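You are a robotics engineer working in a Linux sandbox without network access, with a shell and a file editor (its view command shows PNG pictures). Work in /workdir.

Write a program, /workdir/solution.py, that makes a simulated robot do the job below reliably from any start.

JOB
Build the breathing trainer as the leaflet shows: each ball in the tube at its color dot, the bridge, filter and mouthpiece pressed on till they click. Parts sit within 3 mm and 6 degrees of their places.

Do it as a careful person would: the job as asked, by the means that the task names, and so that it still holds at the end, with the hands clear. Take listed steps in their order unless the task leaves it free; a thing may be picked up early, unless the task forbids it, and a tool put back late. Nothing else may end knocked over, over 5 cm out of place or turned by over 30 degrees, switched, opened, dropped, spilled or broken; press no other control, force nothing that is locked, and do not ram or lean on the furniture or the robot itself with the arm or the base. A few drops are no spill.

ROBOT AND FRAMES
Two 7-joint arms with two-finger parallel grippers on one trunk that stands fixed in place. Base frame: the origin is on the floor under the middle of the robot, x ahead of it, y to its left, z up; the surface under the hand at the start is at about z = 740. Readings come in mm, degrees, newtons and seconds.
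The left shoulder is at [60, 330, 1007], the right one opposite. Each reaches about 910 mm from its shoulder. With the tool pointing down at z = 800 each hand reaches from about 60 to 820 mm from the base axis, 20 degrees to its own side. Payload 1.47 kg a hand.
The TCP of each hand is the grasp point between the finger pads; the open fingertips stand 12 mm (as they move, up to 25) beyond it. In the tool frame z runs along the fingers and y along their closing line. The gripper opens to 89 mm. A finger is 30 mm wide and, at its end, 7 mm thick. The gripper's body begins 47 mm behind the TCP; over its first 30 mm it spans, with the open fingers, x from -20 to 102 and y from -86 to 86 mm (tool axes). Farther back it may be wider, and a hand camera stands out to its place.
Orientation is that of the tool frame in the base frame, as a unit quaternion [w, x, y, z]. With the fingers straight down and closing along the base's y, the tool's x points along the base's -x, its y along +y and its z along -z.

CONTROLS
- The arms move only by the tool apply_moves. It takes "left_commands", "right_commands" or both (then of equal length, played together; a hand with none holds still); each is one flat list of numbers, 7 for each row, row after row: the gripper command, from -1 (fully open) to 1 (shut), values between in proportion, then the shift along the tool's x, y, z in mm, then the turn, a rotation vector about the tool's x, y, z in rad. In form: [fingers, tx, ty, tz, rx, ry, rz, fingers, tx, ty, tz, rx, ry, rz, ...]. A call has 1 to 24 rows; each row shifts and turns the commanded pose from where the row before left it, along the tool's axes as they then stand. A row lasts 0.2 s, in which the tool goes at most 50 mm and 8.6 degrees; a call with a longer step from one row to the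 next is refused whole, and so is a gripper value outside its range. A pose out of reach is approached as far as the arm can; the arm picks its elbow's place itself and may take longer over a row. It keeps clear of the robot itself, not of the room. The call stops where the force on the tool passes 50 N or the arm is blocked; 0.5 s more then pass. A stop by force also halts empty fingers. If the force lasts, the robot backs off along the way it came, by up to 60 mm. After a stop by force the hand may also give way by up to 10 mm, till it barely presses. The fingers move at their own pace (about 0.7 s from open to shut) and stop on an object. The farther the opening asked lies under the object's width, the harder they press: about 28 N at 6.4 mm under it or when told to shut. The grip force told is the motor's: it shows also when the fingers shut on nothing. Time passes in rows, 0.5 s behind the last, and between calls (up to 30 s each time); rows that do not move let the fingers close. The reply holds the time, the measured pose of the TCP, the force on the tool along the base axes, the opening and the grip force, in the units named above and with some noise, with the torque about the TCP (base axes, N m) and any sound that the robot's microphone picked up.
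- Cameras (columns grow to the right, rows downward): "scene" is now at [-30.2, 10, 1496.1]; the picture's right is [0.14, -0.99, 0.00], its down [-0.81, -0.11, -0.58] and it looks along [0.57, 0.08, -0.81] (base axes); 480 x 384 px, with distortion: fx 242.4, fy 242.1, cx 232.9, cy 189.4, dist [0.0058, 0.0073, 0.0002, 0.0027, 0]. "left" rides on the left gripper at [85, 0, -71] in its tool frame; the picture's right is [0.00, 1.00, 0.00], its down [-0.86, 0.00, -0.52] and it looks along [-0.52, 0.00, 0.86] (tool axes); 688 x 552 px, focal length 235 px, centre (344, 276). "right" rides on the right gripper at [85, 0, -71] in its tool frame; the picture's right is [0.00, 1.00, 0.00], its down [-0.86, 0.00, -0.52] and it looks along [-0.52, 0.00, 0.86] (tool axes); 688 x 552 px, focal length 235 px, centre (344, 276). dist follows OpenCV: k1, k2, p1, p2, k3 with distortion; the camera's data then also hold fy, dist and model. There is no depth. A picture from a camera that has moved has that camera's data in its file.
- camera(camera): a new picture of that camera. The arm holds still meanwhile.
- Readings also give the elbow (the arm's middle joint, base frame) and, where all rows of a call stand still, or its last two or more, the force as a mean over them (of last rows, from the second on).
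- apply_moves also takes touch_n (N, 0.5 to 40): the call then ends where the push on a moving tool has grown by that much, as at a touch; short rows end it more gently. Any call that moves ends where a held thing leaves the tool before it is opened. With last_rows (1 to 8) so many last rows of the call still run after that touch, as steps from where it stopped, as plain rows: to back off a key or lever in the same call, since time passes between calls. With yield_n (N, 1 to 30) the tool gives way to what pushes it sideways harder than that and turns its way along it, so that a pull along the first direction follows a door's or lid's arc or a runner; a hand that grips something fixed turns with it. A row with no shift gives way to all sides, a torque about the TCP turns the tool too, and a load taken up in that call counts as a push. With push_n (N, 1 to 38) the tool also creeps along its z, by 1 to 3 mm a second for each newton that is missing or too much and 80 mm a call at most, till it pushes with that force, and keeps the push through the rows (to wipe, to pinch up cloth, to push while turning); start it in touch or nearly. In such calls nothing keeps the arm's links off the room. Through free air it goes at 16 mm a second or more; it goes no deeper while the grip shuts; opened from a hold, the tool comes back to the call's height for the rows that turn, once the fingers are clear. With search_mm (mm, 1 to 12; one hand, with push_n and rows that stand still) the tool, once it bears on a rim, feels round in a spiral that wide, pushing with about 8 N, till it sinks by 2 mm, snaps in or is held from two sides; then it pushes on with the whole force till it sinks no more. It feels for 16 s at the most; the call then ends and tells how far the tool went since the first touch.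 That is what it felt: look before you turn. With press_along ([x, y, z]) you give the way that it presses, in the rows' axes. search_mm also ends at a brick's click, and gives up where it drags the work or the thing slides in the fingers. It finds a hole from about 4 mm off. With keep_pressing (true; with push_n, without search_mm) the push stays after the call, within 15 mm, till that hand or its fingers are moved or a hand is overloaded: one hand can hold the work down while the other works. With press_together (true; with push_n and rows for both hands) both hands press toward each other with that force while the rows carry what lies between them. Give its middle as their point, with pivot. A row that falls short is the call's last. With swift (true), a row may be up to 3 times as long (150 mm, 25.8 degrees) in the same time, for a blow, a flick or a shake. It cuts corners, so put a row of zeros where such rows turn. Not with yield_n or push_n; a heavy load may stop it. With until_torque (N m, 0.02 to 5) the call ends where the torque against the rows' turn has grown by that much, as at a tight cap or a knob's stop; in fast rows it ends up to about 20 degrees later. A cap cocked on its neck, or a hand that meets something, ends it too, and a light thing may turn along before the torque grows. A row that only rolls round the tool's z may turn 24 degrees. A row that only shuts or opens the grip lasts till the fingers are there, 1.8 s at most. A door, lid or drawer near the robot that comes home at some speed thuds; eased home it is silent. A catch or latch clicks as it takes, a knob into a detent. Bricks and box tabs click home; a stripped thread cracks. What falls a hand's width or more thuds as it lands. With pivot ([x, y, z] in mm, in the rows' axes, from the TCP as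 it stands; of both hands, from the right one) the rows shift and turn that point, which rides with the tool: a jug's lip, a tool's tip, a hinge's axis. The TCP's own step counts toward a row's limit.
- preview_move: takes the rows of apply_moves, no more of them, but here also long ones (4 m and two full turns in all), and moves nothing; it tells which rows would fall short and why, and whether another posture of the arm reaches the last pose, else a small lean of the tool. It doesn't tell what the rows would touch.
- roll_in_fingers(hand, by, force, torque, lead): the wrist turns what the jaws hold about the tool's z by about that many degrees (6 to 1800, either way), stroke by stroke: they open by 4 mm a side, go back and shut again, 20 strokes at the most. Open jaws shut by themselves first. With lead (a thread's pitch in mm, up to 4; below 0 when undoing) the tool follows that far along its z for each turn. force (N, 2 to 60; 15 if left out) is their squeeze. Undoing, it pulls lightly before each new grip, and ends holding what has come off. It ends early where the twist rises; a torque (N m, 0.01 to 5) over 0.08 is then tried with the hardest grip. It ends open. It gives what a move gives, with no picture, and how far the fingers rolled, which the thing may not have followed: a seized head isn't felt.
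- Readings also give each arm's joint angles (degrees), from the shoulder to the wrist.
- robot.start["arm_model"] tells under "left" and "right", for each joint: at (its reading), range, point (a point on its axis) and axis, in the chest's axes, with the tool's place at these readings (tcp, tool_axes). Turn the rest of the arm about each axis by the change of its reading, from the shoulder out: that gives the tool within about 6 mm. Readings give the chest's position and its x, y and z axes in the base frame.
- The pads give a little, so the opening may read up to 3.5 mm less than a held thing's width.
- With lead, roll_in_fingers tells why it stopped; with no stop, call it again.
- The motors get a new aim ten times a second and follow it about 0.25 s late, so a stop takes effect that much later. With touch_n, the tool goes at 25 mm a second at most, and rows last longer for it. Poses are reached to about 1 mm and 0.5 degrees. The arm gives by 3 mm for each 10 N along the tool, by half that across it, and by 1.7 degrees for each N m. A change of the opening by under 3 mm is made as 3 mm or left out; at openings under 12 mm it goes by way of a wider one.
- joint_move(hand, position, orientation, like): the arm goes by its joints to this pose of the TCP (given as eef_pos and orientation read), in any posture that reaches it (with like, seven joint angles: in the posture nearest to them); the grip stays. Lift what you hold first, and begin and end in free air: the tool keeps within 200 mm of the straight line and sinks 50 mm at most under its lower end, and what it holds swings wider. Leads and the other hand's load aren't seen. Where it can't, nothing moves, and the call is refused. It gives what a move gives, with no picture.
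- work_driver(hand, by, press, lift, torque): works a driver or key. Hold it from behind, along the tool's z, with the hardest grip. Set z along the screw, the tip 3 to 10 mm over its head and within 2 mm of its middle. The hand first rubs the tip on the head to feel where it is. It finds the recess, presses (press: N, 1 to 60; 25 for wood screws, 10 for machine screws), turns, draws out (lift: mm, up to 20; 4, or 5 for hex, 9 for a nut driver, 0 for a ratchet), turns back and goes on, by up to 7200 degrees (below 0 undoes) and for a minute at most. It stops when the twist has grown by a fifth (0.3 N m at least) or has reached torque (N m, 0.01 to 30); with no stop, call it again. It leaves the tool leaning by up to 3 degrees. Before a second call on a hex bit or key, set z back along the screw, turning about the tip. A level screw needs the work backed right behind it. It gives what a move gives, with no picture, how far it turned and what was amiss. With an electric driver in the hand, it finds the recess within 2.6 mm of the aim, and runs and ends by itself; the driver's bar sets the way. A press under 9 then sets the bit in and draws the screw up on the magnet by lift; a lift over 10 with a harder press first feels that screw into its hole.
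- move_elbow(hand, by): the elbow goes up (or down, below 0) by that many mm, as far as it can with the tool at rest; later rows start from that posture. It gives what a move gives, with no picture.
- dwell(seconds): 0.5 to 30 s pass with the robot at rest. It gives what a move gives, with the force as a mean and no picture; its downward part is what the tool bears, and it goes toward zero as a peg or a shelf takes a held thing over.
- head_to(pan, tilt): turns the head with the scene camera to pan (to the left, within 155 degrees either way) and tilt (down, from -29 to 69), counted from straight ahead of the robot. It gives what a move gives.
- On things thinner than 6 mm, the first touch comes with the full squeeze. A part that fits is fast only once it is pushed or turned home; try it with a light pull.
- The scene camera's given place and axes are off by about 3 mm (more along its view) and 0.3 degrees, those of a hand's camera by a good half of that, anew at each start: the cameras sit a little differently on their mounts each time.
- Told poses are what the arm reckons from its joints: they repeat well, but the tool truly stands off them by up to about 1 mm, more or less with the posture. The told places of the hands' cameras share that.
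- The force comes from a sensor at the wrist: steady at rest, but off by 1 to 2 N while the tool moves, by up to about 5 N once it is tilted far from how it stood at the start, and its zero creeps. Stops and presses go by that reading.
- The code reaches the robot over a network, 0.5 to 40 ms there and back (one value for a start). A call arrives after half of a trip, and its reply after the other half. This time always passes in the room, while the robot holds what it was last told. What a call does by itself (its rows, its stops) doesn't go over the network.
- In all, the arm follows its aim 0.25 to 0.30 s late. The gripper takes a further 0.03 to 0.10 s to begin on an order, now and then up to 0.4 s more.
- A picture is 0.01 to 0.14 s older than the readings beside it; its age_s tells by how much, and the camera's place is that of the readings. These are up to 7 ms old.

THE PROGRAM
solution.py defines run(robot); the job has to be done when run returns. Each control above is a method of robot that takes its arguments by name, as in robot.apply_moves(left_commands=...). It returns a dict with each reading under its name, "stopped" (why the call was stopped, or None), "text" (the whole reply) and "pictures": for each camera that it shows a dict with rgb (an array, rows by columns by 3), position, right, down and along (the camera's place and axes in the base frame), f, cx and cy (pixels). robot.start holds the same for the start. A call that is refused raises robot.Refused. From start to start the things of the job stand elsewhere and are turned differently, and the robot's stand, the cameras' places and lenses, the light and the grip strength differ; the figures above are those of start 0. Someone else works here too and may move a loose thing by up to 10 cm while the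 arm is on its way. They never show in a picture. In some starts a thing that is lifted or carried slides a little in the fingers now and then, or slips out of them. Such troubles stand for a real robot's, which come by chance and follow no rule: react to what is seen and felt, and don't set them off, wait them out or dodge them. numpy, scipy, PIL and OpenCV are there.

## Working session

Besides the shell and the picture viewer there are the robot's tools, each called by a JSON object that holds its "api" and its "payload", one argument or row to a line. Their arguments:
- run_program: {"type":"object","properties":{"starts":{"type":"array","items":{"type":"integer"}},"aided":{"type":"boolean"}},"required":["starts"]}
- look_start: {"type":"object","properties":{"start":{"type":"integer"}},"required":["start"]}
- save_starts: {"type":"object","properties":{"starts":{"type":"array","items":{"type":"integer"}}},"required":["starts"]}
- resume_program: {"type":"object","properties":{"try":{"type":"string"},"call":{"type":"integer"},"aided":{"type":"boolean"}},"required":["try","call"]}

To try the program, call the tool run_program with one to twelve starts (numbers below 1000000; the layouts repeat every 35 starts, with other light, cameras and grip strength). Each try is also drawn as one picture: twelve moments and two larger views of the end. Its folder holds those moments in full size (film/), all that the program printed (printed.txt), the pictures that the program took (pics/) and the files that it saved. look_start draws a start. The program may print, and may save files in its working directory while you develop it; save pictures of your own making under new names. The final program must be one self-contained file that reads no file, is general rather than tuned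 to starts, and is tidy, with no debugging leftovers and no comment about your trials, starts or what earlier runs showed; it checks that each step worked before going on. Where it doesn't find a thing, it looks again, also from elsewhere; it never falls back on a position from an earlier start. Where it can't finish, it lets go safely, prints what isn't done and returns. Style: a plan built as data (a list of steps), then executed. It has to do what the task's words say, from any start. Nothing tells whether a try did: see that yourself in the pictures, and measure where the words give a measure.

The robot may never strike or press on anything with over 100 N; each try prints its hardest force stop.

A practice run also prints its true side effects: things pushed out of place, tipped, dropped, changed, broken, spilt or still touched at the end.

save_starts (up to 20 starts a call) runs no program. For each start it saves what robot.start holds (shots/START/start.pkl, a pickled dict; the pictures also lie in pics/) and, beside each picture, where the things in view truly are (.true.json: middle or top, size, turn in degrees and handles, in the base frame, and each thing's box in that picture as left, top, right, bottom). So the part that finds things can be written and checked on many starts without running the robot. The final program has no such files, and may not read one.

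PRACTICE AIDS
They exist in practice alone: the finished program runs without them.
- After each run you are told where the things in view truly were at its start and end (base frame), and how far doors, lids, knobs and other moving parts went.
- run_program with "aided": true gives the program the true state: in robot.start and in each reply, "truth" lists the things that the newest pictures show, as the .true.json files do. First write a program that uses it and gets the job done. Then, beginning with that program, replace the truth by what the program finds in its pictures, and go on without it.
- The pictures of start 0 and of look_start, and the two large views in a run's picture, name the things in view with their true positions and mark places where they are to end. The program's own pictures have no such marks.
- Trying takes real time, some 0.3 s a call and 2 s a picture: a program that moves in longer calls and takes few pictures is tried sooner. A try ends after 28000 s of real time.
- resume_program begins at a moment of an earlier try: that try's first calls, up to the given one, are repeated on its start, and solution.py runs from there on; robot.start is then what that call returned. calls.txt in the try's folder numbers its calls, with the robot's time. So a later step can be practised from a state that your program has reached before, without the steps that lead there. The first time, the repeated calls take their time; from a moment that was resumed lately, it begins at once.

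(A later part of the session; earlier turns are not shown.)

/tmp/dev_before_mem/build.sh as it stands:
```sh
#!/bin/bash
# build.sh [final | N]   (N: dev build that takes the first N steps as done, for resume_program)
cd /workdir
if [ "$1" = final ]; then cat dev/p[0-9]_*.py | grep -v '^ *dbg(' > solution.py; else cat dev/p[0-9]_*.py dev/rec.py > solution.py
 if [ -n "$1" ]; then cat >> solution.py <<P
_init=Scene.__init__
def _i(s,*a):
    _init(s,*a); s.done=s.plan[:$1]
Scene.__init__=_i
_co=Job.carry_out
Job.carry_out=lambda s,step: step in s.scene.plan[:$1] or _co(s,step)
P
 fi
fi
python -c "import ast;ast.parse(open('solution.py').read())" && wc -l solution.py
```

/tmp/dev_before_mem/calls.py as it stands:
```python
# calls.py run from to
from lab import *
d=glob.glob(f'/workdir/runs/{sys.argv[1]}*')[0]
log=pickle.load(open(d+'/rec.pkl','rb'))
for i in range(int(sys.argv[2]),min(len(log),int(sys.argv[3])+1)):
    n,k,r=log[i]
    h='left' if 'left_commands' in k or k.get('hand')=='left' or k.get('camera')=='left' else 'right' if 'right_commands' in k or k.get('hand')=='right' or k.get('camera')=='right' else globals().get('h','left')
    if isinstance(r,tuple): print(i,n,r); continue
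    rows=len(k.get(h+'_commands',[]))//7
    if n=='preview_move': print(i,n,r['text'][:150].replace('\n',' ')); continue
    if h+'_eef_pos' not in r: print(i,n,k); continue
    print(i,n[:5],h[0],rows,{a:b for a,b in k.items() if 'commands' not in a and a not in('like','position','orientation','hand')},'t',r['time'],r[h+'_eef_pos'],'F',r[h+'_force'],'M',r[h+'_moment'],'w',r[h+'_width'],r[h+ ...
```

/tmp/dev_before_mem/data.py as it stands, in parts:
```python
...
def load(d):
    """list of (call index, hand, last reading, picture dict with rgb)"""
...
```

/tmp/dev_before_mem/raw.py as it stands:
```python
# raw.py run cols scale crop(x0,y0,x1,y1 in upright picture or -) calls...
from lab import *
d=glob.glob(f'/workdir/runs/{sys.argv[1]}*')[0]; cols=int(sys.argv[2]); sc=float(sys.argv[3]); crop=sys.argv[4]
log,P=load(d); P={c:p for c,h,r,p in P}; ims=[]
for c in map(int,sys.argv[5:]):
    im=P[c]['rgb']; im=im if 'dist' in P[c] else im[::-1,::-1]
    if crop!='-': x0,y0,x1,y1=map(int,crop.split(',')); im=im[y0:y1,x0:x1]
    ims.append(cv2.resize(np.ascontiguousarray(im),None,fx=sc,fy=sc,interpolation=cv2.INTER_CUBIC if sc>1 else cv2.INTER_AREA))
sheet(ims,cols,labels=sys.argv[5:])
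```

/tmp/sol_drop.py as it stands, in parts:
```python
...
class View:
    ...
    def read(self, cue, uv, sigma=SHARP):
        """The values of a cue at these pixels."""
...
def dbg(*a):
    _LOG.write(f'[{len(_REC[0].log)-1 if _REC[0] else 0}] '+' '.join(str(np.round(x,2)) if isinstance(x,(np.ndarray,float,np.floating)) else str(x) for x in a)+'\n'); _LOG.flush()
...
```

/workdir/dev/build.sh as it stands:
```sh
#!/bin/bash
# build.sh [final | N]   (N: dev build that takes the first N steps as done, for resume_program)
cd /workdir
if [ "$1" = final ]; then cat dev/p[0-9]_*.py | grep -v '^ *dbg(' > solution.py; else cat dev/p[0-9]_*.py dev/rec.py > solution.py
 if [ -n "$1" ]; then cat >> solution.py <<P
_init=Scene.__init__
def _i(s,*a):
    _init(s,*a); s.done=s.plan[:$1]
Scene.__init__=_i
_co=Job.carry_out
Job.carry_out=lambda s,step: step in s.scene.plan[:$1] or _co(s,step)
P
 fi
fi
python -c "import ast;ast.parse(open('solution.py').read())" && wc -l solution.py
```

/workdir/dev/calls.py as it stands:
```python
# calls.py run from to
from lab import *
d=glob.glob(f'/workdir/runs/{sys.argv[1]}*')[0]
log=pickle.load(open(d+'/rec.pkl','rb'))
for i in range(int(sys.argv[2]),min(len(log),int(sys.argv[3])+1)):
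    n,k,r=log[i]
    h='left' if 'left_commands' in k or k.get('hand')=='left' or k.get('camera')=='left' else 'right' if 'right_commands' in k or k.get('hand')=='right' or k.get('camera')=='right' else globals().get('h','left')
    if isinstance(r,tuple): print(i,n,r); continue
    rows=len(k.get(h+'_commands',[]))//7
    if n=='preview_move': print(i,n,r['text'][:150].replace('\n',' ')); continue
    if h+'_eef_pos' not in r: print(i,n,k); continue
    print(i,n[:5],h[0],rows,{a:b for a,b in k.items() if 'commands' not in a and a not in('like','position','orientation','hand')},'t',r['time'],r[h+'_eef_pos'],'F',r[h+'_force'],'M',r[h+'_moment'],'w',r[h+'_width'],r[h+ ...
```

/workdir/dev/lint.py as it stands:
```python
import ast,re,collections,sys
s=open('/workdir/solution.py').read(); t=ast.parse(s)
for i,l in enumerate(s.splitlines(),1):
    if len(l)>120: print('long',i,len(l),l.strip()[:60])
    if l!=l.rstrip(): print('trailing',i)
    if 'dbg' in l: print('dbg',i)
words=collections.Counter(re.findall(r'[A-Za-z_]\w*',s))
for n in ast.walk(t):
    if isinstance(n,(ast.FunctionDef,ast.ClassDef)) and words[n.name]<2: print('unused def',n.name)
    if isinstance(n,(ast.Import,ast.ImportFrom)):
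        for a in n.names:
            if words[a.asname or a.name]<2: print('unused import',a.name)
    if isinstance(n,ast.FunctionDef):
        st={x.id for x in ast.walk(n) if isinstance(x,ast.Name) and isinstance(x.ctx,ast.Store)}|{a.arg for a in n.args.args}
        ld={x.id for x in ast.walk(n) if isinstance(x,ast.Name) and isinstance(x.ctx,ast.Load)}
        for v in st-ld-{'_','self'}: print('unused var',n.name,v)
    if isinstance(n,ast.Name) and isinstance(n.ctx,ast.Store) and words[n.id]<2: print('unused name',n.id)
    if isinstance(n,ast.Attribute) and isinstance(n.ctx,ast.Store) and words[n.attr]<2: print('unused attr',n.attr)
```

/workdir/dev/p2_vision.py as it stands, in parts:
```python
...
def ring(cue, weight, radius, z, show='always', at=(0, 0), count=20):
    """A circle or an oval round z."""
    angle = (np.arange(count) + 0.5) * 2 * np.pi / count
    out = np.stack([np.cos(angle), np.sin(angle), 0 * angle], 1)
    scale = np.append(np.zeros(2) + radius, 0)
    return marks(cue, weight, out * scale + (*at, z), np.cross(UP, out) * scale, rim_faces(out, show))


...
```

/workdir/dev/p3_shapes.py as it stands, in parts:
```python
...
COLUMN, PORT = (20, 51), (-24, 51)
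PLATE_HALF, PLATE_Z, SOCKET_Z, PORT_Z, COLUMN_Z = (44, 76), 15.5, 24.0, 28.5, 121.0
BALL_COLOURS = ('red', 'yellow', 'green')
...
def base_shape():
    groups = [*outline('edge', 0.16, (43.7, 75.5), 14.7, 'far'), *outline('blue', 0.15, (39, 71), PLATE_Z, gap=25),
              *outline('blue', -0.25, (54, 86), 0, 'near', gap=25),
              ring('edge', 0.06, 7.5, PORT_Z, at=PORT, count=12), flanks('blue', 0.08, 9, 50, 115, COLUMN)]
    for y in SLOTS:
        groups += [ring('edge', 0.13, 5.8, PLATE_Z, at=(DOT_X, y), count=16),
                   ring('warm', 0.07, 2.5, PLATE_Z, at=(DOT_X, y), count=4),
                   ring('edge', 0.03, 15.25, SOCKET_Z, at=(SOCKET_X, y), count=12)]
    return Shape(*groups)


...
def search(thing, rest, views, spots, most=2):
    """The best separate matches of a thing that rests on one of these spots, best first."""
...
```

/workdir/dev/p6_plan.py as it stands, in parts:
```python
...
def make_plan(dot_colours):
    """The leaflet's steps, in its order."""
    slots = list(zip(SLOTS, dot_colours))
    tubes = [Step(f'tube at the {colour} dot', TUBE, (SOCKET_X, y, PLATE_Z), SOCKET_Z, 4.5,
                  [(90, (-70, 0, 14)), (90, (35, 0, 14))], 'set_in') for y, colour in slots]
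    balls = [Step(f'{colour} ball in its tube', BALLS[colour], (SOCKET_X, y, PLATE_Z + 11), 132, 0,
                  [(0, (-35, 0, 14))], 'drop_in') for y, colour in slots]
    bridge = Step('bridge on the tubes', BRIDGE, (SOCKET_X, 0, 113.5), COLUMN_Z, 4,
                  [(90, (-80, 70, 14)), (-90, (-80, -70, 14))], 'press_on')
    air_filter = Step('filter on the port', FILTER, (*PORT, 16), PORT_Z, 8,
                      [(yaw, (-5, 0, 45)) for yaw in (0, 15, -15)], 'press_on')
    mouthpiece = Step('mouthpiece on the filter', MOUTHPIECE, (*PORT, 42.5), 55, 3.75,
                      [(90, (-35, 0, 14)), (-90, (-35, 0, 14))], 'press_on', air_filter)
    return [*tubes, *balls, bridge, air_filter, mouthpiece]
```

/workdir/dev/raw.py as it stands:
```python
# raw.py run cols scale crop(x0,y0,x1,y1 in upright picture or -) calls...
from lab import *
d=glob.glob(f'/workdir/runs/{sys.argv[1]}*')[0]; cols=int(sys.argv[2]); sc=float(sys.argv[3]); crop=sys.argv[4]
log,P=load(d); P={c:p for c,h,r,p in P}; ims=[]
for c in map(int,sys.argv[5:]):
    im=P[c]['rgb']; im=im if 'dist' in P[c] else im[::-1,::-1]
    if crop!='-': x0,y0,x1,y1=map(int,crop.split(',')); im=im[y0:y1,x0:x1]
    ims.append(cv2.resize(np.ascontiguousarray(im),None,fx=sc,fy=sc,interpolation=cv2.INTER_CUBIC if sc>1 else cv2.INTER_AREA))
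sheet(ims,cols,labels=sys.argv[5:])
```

```bash
cd /workdir && python - <<'E'
import glob,re,collections
S=collections.defaultdict(list); N=collections.Counter(); M=collections.Counter(); O=collections.defaultdict(list)
for d in sorted(glob.glob('/workdir/runs/0[23]*')):
    try: L=open(d+'/dbg.txt').read().splitlines()
    except: continue
    last=''; k=0
    for i,l in enumerate(L):
        if 'in hand' in l: last=l.split()[3]
        if 'seated tube' in l: k+=1
        m=re.search(r'thread \[(.*?)\] short (\S+) off \[(.*?)\]',l)
        if m:
            first=not any(map(float,m[1].split())); key=last+(str(k) if last=='tube' else '')
            nxt=next((x for x in L[i+1:] if '] push' not in x),'')
            hit='thread' in nxt or 'does not go in' in nxt
            if first: N[key]+=1; M[key]+=hit; O[key,hit].append(list(map(float,m[3].split())))
            if hit: S[last].append(float(m[2]))
import numpy as np
for k in S: print(k,sorted(S[k]))
for k in N: print(k,N[k],M[k],np.mean(O[k,False],0).round(2),np.std(O[k,False],0).round(2),np.round(O[k,True],1).tolist())
E
dev/py dev/calls.py 031_start377 184 190 | cut -c1-230; grep -n "^\[14[35]\]\|^\[18[0-9]\]" runs/031_start377/dbg.txt | cut -c1-330; dev/py dev/raw.py 031_start377 2 1.1 - 181 184
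```

```text
tube [10.25, 10.42, 10.51, 10.59, 10.69, 10.72, 10.73, 10.8, 10.81, 10.89, 11.07, 11.19, 11.31, 11.35, 11.38, 11.6, 11.69, 11.81, 11.9]
filter [10.79, 10.89, 10.95, 11.0, 11.07, 11.15, 11.17, 11.27, 11.37, 11.46, 11.47, 11.6, 11.69, 11.7, 11.8, 11.95, 11.97, 11.97, 12.06, 12.06, 12.07, 12.2, 12.2, 12.24, 12.24, 12.25, 12.27, 12.29, 12.34, 12.37, 12.4, 12.44, 12.45, 12.5, 12.5, 12.6, 12.75, 12.95, 12.97, 12.99, 13.07, 13.07, 13.07, 13.14, 13.16, 13.27, 13.3, 13.57, 13.7, 13.97, 14.47, 15.77]
bridge [4.89, 5.39, 5.79, 5.89, 6.86, 6.96, 7.06, 7.06, 7.07, 7.26, 7.29, 7.31, 7.39, 7.42, 7.46, 7.5, 8.09, 8.49, 9.09, 9.99, 11.49, 11.49, 11.59, 11.69, 11.79, 11.89, 12.19]
mouthpiece [10.31, 10.54]
mouthpiece 51 2 [-0.03  0.05] [0.32 0.3 ] [[0.4, 0.2], [0.6, 0.2]]
bridge 51 8 [0.2  0.15] [0.46 0.54] [[0.9, -0.4], [0.6, 0.7], [0.9, -0.5], [0.4, -1.0], [0.0, 0.1], [0.5, -0.2], [0.8, 0.7], [-0.2, 0.4]]
filter 50 15 [-0.23  0.18] [0.4  0.38] [[-0.5, 0.2], [0.4, 0.0], [-0.5, 0.6], [-1.2, 0.3], [-0.3, 0.5], [-0.2, -0.4], [-1.3, 0.6], [-0.6, 0.0], [0.1, 0.0], [-0.2, 0.4], [-0.3, 0.3], [-0.3, 0.6], [-0.2, 0.8], [-0.6, 0.4], [-0.1, 0.1]]
tube0 57 5 [-0.   -0.17] [0.41 0.34] [[1.0, -0.3], [0.6, 0.0], [-0.0, -0.1], [0.4, 0.0], [0.2, 0.2]]
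tube1 54 2 [-0.02 -0.08] [0.34 0.37] [[0.1, 0.4], [0.4, 0.4]]
tube2 51 5 [-0.03 -0.29] [0.36 0.39] [[-0.4, -0.2], [-0.1, -0.0], [0.8, -0.2], [0.6, -1.0], [0.3, 0.2]]
184 camera {'camera': 'left'}
185 preview_move every row is in reach
186 apply l 1 {} t 282.9 [412.0, 86.9, 825.5] F [-1.3, -1.3, 0.2] M [0.15, -0.15, 0.07] w 43.7 0.1  
187 apply l 11 {} t 286.5 [428.0, 92.8, 847.5] F [0.6, 1.4, 0.4] M [-0.16, 0.04, 0.09] w 43.7 0.0  
188 apply l 14 {'touch_n': 5} t 290.0 [427.9, 93.6, 784.9] F [0.3, 1.2, 0.2] M [-0.18, 0.06, 0.1] w 43.7 0.0 stopped in row 14 (left hand): the force on the tool changed by as much as was asked; the commanded pose now lies on the 
189 apply l 3 {} t 291.2 [428.2, 93.3, 809.7] F [0.7, 1.4, 0.0] M [-0.19, 0.06, 0.08] w 43.7 0.1  
190 apply l 1 {} t 292.3 [428.3, 93.3, 809.6] F [0.6, 1.3, 0.2] M [-0.16, 0.04, 0.08] w 88.9 0.1  
76:[143] base [457.64 -29.73 749.  ] 0.02 0.69
77:[143]   found red ball [ 327.73 -202.46  760.  ] 0.0 0.82
78:[143]   found green ball [291.25 -69.57 751.  ] 0.0 0.79
79:[143]   found bridge [354.22  -9.64 759.5 ] 0.0 0.63
80:[143]   found filter [ 454.31 -169.46  768.5 ] 0.0 0.57
81:[143]   found tube [448.52 175.17 801.5 ] 0.0 0.31
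82:[143]   found mouthpiece [ 437.25 -256.16  791.5 ] 0.0 0.46
83:[143]   found yellow ball [404.9  189.13 760.  ] 0.0 0.65
84:[143]   found tube [420.04  90.7  762.58] 90.41 0.27
85:[143] survey [('red ball', [328.0, -202.0, 760.0], 0), ('green ball', [291.0, -70.0, 751.0], 0), ('bridge', [354.0, -10.0, 760.0], 0), ('filter', [454.0, -169.0, 768.0], 0), ('tube', [449.0, 175.0, 802.0], 0), ('mouthpiece', [437.0, -256.0, 792.0], 0), ('yellow ball', [405.0, 189.0, 760.0], 0), ('tube', [420.0, 91.0, 763.0], 
104:[182] travel left [412.91  86.22 825.49] 32.14 35 [ 16.7   6.7  30.8 139.9 -60.   45.1 -52.6]
105:[184] hover tube [420.76  89.32 762.66] 31.87 90.09 shift 1.56 score 0.32
106:[185] grasp tube left cost 1.58 [427.91  93.76 780.55] 31.87 -35 44 [-5.41  0.   18.05] refused 0
107:[187] travel left [427.91  93.76 847.97] 31.87 -35 [  -4.8   21.2   26.6  115.2   19.6   68.5 -137.1]
108:[188] SETBACK something is in the way of the left hand
```

View /tmp/m.png

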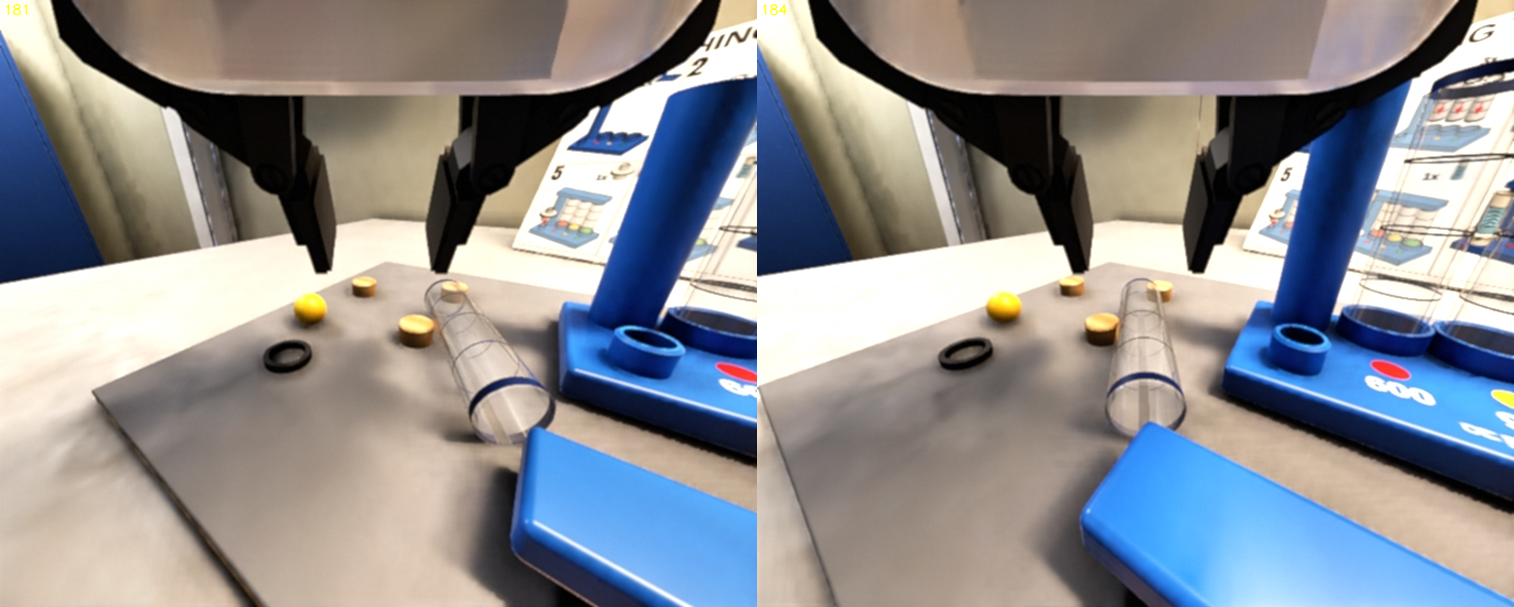

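```bash
cd /workdir && python - <<'E'
import glob,re,collections,numpy as np
for d in sorted(glob.glob('/workdir/runs/0[23]*')):
    try: L=open(d+'/dbg.txt').read().splitlines()
    except: continue
    last=''; seq=[]; arm=''; tilt=''
    for i,l in enumerate(L):
        if 'in hand' in l: last=l.split()[3]; w=l.split(' w ')[1].split()[0]
        if '] travel' in l: arm=l.split()[2]
        m=re.search(r'thread \[(.*?)\] short (\S+) off \[(.*?)\]',l)
        if m: seq.append((list(map(float,m[3].split())),float(m[2])))
        if seq and ('eased' in l or 'SETBACK' in l):
            if len(seq)>1 and last!='tube': print(d[-12:],last,arm,w,len(seq),'first',seq[0][0],'last',seq[-1],'FAIL'*('SETBACK' in l))
            seq=[]
E
```

```text
023_start219 filter right 45.2 5 first [-0.46, 0.19] last ([-0.46, 0.89], 10.8) 
023_start221 bridge left 32.0 2 first [0.94, -0.42] last ([0.54, 2.88], 0.91) 
024_start226 filter right 45.2 3 first [0.35, 0.04] last ([1.05, 0.44], 12.37) 
024_start227 bridge left 32.0 15 first [0.56, 0.68] last ([2.26, 1.38], 11.79) FAIL
024_start230 bridge left 32.0 2 first [0.9, -0.53] last ([-0.4, 2.77], 1.52) 
024_start231 filter right 45.5 5 first [-0.49, 0.55] last ([-1.49, 0.15], 1.6) 
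024_start232 bridge left 32.1 2 first [0.44, -0.98] last ([0.54, 2.72], 1.39) 
024_start232 mouthpiece right 16.8 2 first [0.35, 0.19] last ([-0.75, -1.11], 10.34) 
025_start236 filter right 45.6 5 first [-1.2, 0.34] last ([-0.9, 0.34], 1.15) 
025_start240 filter right 45.6 4 first [-0.34, 0.54] last ([-0.64, 1.44], 12.35) 
025_start242 filter right 45.6 5 first [-0.2, -0.35] last ([-1.0, 0.45], 2.27) 
025_start244 filter right 45.6 2 first [-1.33, 0.55] last ([1.47, -0.45], 15.77) FAIL
025_start264 filter right 45.7 6 first [-0.62, 0.04] last ([-0.82, -0.56], 1.09) 
026_start300 filter right 45.6 5 first [0.06, 0.01] last ([-0.94, -0.39], 1.17) 
027_start247 bridge left 32.1 2 first [0.03, 0.14] last ([0.33, 1.84], 4.17) 
027_start247 mouthpiece right 16.8 2 first [0.55, 0.24] last ([0.05, -1.16], 10.51) 
027_start249 filter right 45.6 5 first [-0.17, 0.41] last ([-1.07, 0.01], 10.57) 
029_start342 bridge left 32.0 2 first [0.47, -0.25] last ([0.37, 3.15], 2.4) 
029_start342 filter right 45.6 3 first [-0.33, 0.31] last ([0.17, 1.11], 1.67) 
031_start320 filter right 45.5 5 first [-0.26, 0.55] last ([-1.56, 0.45], 1.96) 
031_start332 filter right 45.1 2 first [-0.22, 0.75] last ([1.28, -0.05], 11.97) 
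031_start336 bridge right 32.0 2 first [0.83, 0.72] last ([-0.77, -2.28], 0.89) 
031_start344 filter right 45.6 5 first [-0.56, 0.35] last ([-0.86, 0.35], 2.0) 
031_start349 filter right 45.6 6 first [-0.07, 0.14] last ([-1.27, -1.16], 11.64) 
031_start356 bridge left 31.9 7 first [-0.21, 0.42] last ([0.99, 0.32], 7.16) 
```

```bash
cd /workdir && dev/py - <<'E'
import glob,re,collections,numpy as np,pickle,os
from scipy.spatial.transform import Rotation as R
np.set_printoptions(suppress=True,precision=2,linewidth=200)
D=collections.defaultdict(list)
for d in sorted(glob.glob('/workdir/runs/0[23]*')):
    if not os.path.exists(d+'/rec.pkl') or int(d.split('/')[-1][:3])<23: continue
    L=open(d+'/dbg.txt').read().splitlines(); log=pickle.load(open(d+'/rec.pkl','rb'))
    last=''; aim=None
    for i,l in enumerate(L):
        if 'in hand' in l: last=l.split()[3]; w=float(l.split(' w ')[1].split()[0])
        if '] travel' in l: arm=l.split()[2]
        m=re.search(r'^\[(\d+)\] thread \[(.*?)\] short (\S+) off \[(.*?)\]',l)
        if m:
            if aim is None: aim=np.array(log[int(m[1])][2][arm+'_eef_pos'][:2])-list(map(float,m[4].split())); n=0
            n+=1
        if aim is not None and 'SETBACK' in l: aim=None
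        if aim is not None and 'eased' in l:
            r=log[int(l[1:l.index(']')])][2]; A=R.from_quat(r[arm+'_orientation'],scalar_first=True).as_matrix()
            y=A[:2,1]; x=np.array([y[1],-y[0]])
            off=np.array(r[arm+'_eef_pos'][:2])-aim
            D[last+' '+arm+(' narrow' if last=='filter' and w<30 else '')].append((off@x,off@y,n)); aim=None
for k,v in sorted(D.items()):
    v=np.array(v); a=v[v[:,2]==1]; b=v[v[:,2]>1]
    print(k,len(v),'all',v[:,:2].mean(0),v[:,:2].std(0),'| first try',len(a),a[:,:2].mean(0),a[:,:2].std(0),'| nudged',len(b),b[:,:2].mean(0) if len(b) else '')
E
```

```text
bridge left 30 all [ 1.31 -0.68] [1.17 0.47] | first try 24 [ 1.   -0.63] [1.06 0.41] | nudged 6 [ 2.54 -0.87]
bridge right 19 all [0.25 0.25] [0.77 0.5 ] | first try 18 [0.13 0.27] [0.6 0.5] | nudged 1 [ 2.38 -0.08]
filter right 41 all [-0.46  0.33] [0.73 0.43] | first try 27 [-0.23  0.39] [0.6  0.35] | nudged 14 [-0.92  0.2 ]
filter right narrow 7 all [-0.15  0.78] [0.48 0.32] | first try 7 [-0.15  0.78] [0.48 0.32] | nudged 0 
mouthpiece left 1 all [-1.54 -0.31] [0. 0.] | first try 1 [-1.54 -0.31] [0. 0.] | nudged 0 
mouthpiece right 47 all [-1.01  0.13] [0.92 0.59] | first try 45 [-1.08  0.14] [0.85 0.58] | nudged 2 [0.69 0.03]
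tube left 151 all [-0.13  0.03] [0.48 0.38] | first try 143 [-0.19  0.  ] [0.37 0.34] | nudged 8 [1.01 0.56]
tube right 6 all [-0.02  0.29] [0.39 0.43] | first try 6 [-0.02  0.29] [0.39 0.43] | nudged 0 
```

```bash
cd /workdir/dev && grep -n "SOCKET_Z" p*.py && python - <<'E'
def sub(f,a,b):
    s=open(f).read(); assert s.count(a)>=1,(f,a); open(f,'w').write(s.replace(a,b))
sub('p3_shapes.py',"(44, 76), 15.5, 24.0, 28.5, 121.0","(44, 76), 15.5, 27.0, 28.5, 121.0")
sub('p3_shapes.py',"ring('edge', 0.03, 15.25, SOCKET_Z, at","ring('edge', 0.03, 15.25, SOCKET_Z - 3, at")
sub('p6_plan.py',"PLATE_Z), SOCKET_Z, 4.5,\n                  [(90, (-70, 0, 14)), (90, (35, 0, 14))]","PLATE_Z), SOCKET_Z, 7.5,\n                  [(90, (-70, 0, 11)), (90, (35, 0, 11))]")
sub('p3_shapes.py',"0.265)","0.255)")
E
cd /workdir; sed -n 75,312p dev/p2_vision.py
```

```text
p3_shapes.py:62:PLATE_HALF, PLATE_Z, SOCKET_Z, PORT_Z, COLUMN_Z = (44, 76), 15.5, 24.0, 28.5, 121.0
p3_shapes.py:74:                   ring('edge', 0.03, 15.25, SOCKET_Z, at=(SOCKET_X, y), count=12)]
p3_shapes.py:216:                             *[rod(17, 0, SOCKET_Z, (SOCKET_X, y)) for y in SLOTS]]))
p6_plan.py:76:    tubes = [Step(f'tube at the {colour} dot', TUBE, (SOCKET_X, y, PLATE_Z), SOCKET_Z, 4.5,
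p7_job.py:58:        view.hide(self.base.to_world(rod(14, SOCKET_Z, COLUMN_Z, COLUMN)))
    @staticmethod
    def sample(image, uv):
        flat = uv.reshape(-1, 2)
        rows = np.concatenate([flat, np.zeros((-len(flat) % 1024, 2), np.float32)])
        values = cv2.remap(image, rows.reshape(-1, 1024, 2), None, cv2.INTER_LINEAR)
        return values.reshape(len(rows), -1)[:len(flat)].reshape(uv.shape[:-1] + image.shape[2:])

    def read(self, cue, uv, sigma=SHARP):
        """The values of a cue at these pixels."""
        if (cue, sigma) not in self.maps:
            image = self.colour(cue) if cue in COLOURS else getattr(self, cue)()
            soft = blur(image, SOFT) * (SOFT if image.ndim == 3 else 1)
            for each, values in ((SHARP, image), (SOFT, soft)):
                self.maps[cue, each] = np.rint(values * self.ONE + self.ZERO).clip(0, 255).astype(np.uint8)
        return (self.sample(self.maps[cue, sigma], uv) - np.float32(self.ZERO)) / self.ONE

    def rgb(self):
        return self.raw / self.cast

    def chroma(self):
        red, green, blue = cv2.split(blur(self.rgb(), 0.6))
        grey = (red + green + blue) / 3 + 8
        return np.dstack([(blue - red) / grey, 1.15 * (green - (red + blue) / 2) / grey])

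    def tint(self):
        return np.hypot(*cv2.split(self.chroma()))

    def light(self):
        return np.log(sum(cv2.split(self.rgb())) / 3 + 12)

    def colour(self, name):
        colour, (x, y) = COLOURS[name], cv2.split(self.chroma())
        off, tint = wrap(np.degrees(np.arctan2(y, x)) - colour.hue) / colour.spread, np.hypot(x, y)
        strength = ramp(tint, colour.faint, colour.full) - ramp(tint, colour.strongest, colour.strongest + 0.2)
        return strength * np.exp(-np.square(off * off))

    def warm(self):
        return self.colour('red') + self.colour('yellow') + self.colour('green')

    def white(self):
        light = self.light()
        return ramp(light - blur(light, 14), -0.1, 0.2) * ramp(self.tint(), 0.25, 0.15)

    def black(self):
        return ramp(self.rgb().max(2), 110, 50)

    def busy(self):
        """Where the picture shows anything but bare table or board."""
        light = blur(self.light(), 1.0)
        detail = abs(light - blur(light, 2.0))
        rough = (detail > 0.008 + 3 * np.median(detail)).astype(np.uint8)
        rough = cv2.morphologyEx(rough, cv2.MORPH_CLOSE, cv2.getStructuringElement(cv2.MORPH_ELLIPSE, (13, 13)))
        return np.maximum(rough, self.tint() > 0.25)

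    def edge(self):
        image = blur(self.rgb(), 0.6)
        gx, gy = slope(image, 1, 0), slope(image, 0, 1)
        xx, yy, xy = (gx * gx).mean(2), (gy * gy).mean(2), (gx * gy).mean(2)
        return self._levelled(xx - yy, 2 * xy, xx + yy, 4.0 ** 2)

    def line(self, width=1.0):
        image = blur(self.light(), 0.7 * width)
        xx, yy, xy = slope(image, 2, 0), slope(image, 0, 2), slope(image, 1, 1)
        spread = np.hypot(xx - yy, 2 * xy) + 1e-6
        flank = np.hypot(slope(image, 1, 0), slope(image, 0, 1)) / width
        trough = np.clip(np.minimum(xx + yy, spread) - 0.5 * flank, 0, None)
        return self._levelled((xx - yy) / spread * trough, 2 * xy / spread * trough, trough, 0.03 / width ** 2)

    def band(self):
        return self.line(2.5)

    @staticmethod
    def _levelled(cosine, sine, strength, noise):
        """Scale a directed cue so that faint and strong marks count nearly alike."""
        level = blur(cv2.dilate(strength, np.ones((5, 5), np.uint8)), 1.5) + noise
        return np.dstack([cosine / level, sine / level])


# ------------------------------------------------------------------ shapes and their matching

Marks = namedtuple('Marks', 'cue weight points tangents faces radii')


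def marks(cue, weight, points, tangents=0, faces=0, radii=0):
    """Points of a thing where a cue should show (or, with a weight below 0, should not).

    A point shows when one of its two faces looks at the camera. One with radii lies on
    an axis and is swung out to the outline of the oval with these radii round it.
    """
    points = np.array(points, float).reshape(-1, 3)
    n = len(points)
    return Marks(cue, np.full(n, weight / n), points, np.zeros((n, 3)) + tangents,
                 np.zeros((n, 2, 3)) + faces, np.zeros((n, 2)) + radii)


def rim_faces(out, show):
    """The two faces by which a rim shows; out is the normal of its wall."""
    level = np.zeros_like(out)
    return np.stack({'always': (level, level),
                     'near': (out, out),
                     'far': (-out, -out),
                     'top': (out, level + UP),
                     'bottom': (out, level - UP),
                     'hole': (level + UP, level + UP),
                     'overhung': (out - 0.9 * UP, out - 0.9 * UP),
                     'recessed': (out + 0.7 * UP, out + 0.7 * UP)}[show], -2)


def ring(cue, weight, radius, z, show='always', at=(0, 0), count=20):
    """A circle or an oval round z."""
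    angle = (np.arange(count) + 0.5) * 2 * np.pi / count
    out = np.stack([np.cos(angle), np.sin(angle), 0 * angle], 1)
    scale = np.append(np.zeros(2) + radius, 0)
    return marks(cue, weight, out * scale + (*at, z), np.cross(UP, out) * scale, rim_faces(out, show))


def flanks(cue, weight, radius, low, high, at=(0, 0), count=6):
    """The two outlines of a round or oval wall."""
    points = [(*at, z) for z in np.linspace(low, high, count) for _ in range(2)]
    return marks(cue, weight, points, UP, radii=np.tile([[1], [-1]], (count, 1)) * radius)


def stroke(cue, weight, start, end, count=6, faces=0):
    return marks(cue, weight, np.linspace(start, end, count), vec(*end) - start, faces)


def outline(cue, weight, half, z, show='always', gap=14):
    """The four sides of a rectangle round z."""
    sides = []
    for out in np.array([(1, 0, 0), (0, 1, 0), (-1, 0, 0), (0, -1, 0)], float):
        middle, reach = out * (*half, 0) + z * UP, np.cross(UP, out) * (*half, 0) * 0.85
        count = max(4, round(2 * np.linalg.norm(reach) / gap))
        sides.append(stroke(cue, weight / 4, middle - reach, middle + reach, count, rim_faces(out, show)))
    return sides


class Shape:
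    """All the marks of a thing. A spherical one turns its z to whichever camera sees it."""

    def __init__(self, *groups, spherical=False):
        self.groups, self.spherical = groups, spherical
        self.cues = np.concatenate([[g.cue] * len(g.points) for g in groups])
        self.weight, self.points, self.tangents, self.faces, self.radii = (
            np.concatenate(column).astype(np.float32) for column in list(zip(*groups))[1:])

    def drawing(self):
        """The shape without its colours, which do not show in the shade of the fingers."""
        return Shape(*(g for g in self.groups if g.cue in ('edge', 'line', 'band')), spherical=self.spherical)

    def placed(self, view, origins, axes):
        """Pixels, directions and visibility of the marks, for each of many placings."""
        if self.spherical:
            z = unit(view.camera.origin - origins)
            x = unit(np.cross(view.camera.axes[:, 1], z))
            axes = np.stack([x, np.cross(z, x), z], -1)
        eye = np.einsum('ni,nij->nj', view.camera.origin - origins, axes).astype(np.float32)
        points = np.tile(self.points, (len(eye), 1, 1))
        shown = np.ones(points.shape[:2], bool)
        swung = self.radii[:, 0] != 0
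        if swung.any():
            radii = self.radii[swung]
            toward = (eye[:, None, :2] - self.points[swung, :2]) / abs(radii)
            far = np.linalg.norm(toward, axis=-1, keepdims=True).clip(1, None)
            aside = toward[..., ::-1] * (-1, 1) * np.sign(radii) * np.sqrt(far ** 2 - 1)
            points[:, swung, :2] += (toward + aside) / far ** 2 * abs(radii)
            shown[:, swung] = far[..., 0] > 1.5
        facing = [eye @ f.T >= (f * self.points).sum(1) for f in self.faces.swapaxes(0, 1)]
        to_camera = (axes.swapaxes(1, 2) @ view.camera.axes).astype(np.float32)
        seen = points @ to_camera + view.camera.to_local(origins).astype(np.float32)[:, None]
        along = self.tangents @ to_camera
        run = along[..., :2] * seen[..., 2:] - seen[..., :2] * along[..., 2:]
        uv = view.pixels(seen)
        return uv, run, (shown & (facing[0] | facing[1])) * view.sample(view.clear, uv)

    def evidence(self, view, origins, axes, sigma):
        """What speaks for each placing in one view, and the most that could; glimpses count less."""
        uv, run, shown = self.placed(view, origins, axes)
        answer = np.zeros(shown.shape, np.float32)
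        for cue in set(self.cues):
            own = self.cues == cue
            value = view.read(cue, uv[:, own], sigma)
            if value.ndim == 3:
                x, y = run[:, own, 0], run[:, own, 1]
                value = (value[..., 0] * (y * y - x * x) - value[..., 1] * 2 * x * y) / (x * x + y * y + 1e-6)
            answer[:, own] = value
        most = shown @ self.weight.clip(0, None)
        return np.array([(answer * shown) @ self.weight, most]) * ramp(most, 0.1, 0.6)

    def score(self, views, origins, axes, sigma=SHARP):
        """How well the views show the thing at each placing: 0 not at all, 1 perfectly."""
        return np.concatenate([
            self.verdict([self.evidence(view, origins[i:i + 1000], axes[i:i + 1000], sigma) for view in views])
            for i in range(0, len(origins), 1000)])

    def rate(self, views, frame):
        """The score of one placing, allowing for the views to disagree a little."""
        slack = np.array(list(product(np.linspace(-1.6, 1.6, 5), repeat=2)))
        axes = np.tile(frame.axes, (len(slack), 1, 1))
        tables = [self.evidence(view, frame.origin + slack @ view.camera.axes.T[:2], axes, SHARP) for view in views]
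        return float(self.verdict([table[:, table[0].argmax()] for table in tables]))

    @staticmethod
    def verdict(evidence):
        got, most = np.sum(evidence, axis=0)
        return got / np.maximum(most + 0.05, 0.75 * min(len(evidence), 2))


Match = namedtuple('Match', 'frame score')


def fit(shape, views, guess, leeway, axes=np.eye(3), pivot=(0, 0, 0), trust=0.004, rough=True):
    """Improve a guess by sampling ever closer round the best placings.

    leeway holds how far the guess may be off: three shifts along the given axes and
    three turns about them, at the thing's point pivot. trust draws the fit to the guess.
    """
    leeway = np.array(leeway, float)
    free = leeway > 0
    hub = guess.to_world(pivot)

    def placings(samples):
        steps = np.zeros((len(samples), 6))
        steps[:, free] = samples * leeway[free]
        turned = Rotation.from_rotvec(steps[:, 3:] @ axes.T, degrees=True).as_matrix() @ guess.axes
        return hub + steps[:, :3] @ axes.T - turned @ vec(*pivot), turned

    chance = np.random.default_rng(0)
    mean, spread = np.zeros(free.sum()), np.eye(free.sum())
    for sigma in [SOFT] * 4 * rough + [SHARP] * (4 + len(mean)):
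        samples = chance.multivariate_normal(mean, spread, 50 * len(mean))
        samples[0] = mean
        merit = shape.score(views, *placings(samples), sigma) - trust * (samples ** 2).sum(1)
        best = samples[np.argsort(-merit)[:7 * len(mean)]]
        shares = np.linspace(1, 0.2, len(best))
        mean = np.average(best, axis=0, weights=shares)
        spread = 0.8 * np.cov(best.T, aweights=shares).reshape(spread.shape) + 0.2 * spread
    frame = Frame(*(each[0] for each in placings(mean[None])))
    return Match(frame, shape.rate(views, frame))
```

```bash
cd /workdir && dev/build.sh final && python dev/lint.py; grep -n "dbg\|open(\|pickle\|truth" solution.py; awk 'length>120' solution.py | wc -l; md5sum solution.py; cp solution.py /workdir/dev/final_v1.py
```

```text
1685 solution.py
0
003bde10ea3991615a1eb5e6bc8fc308  solution.py
```

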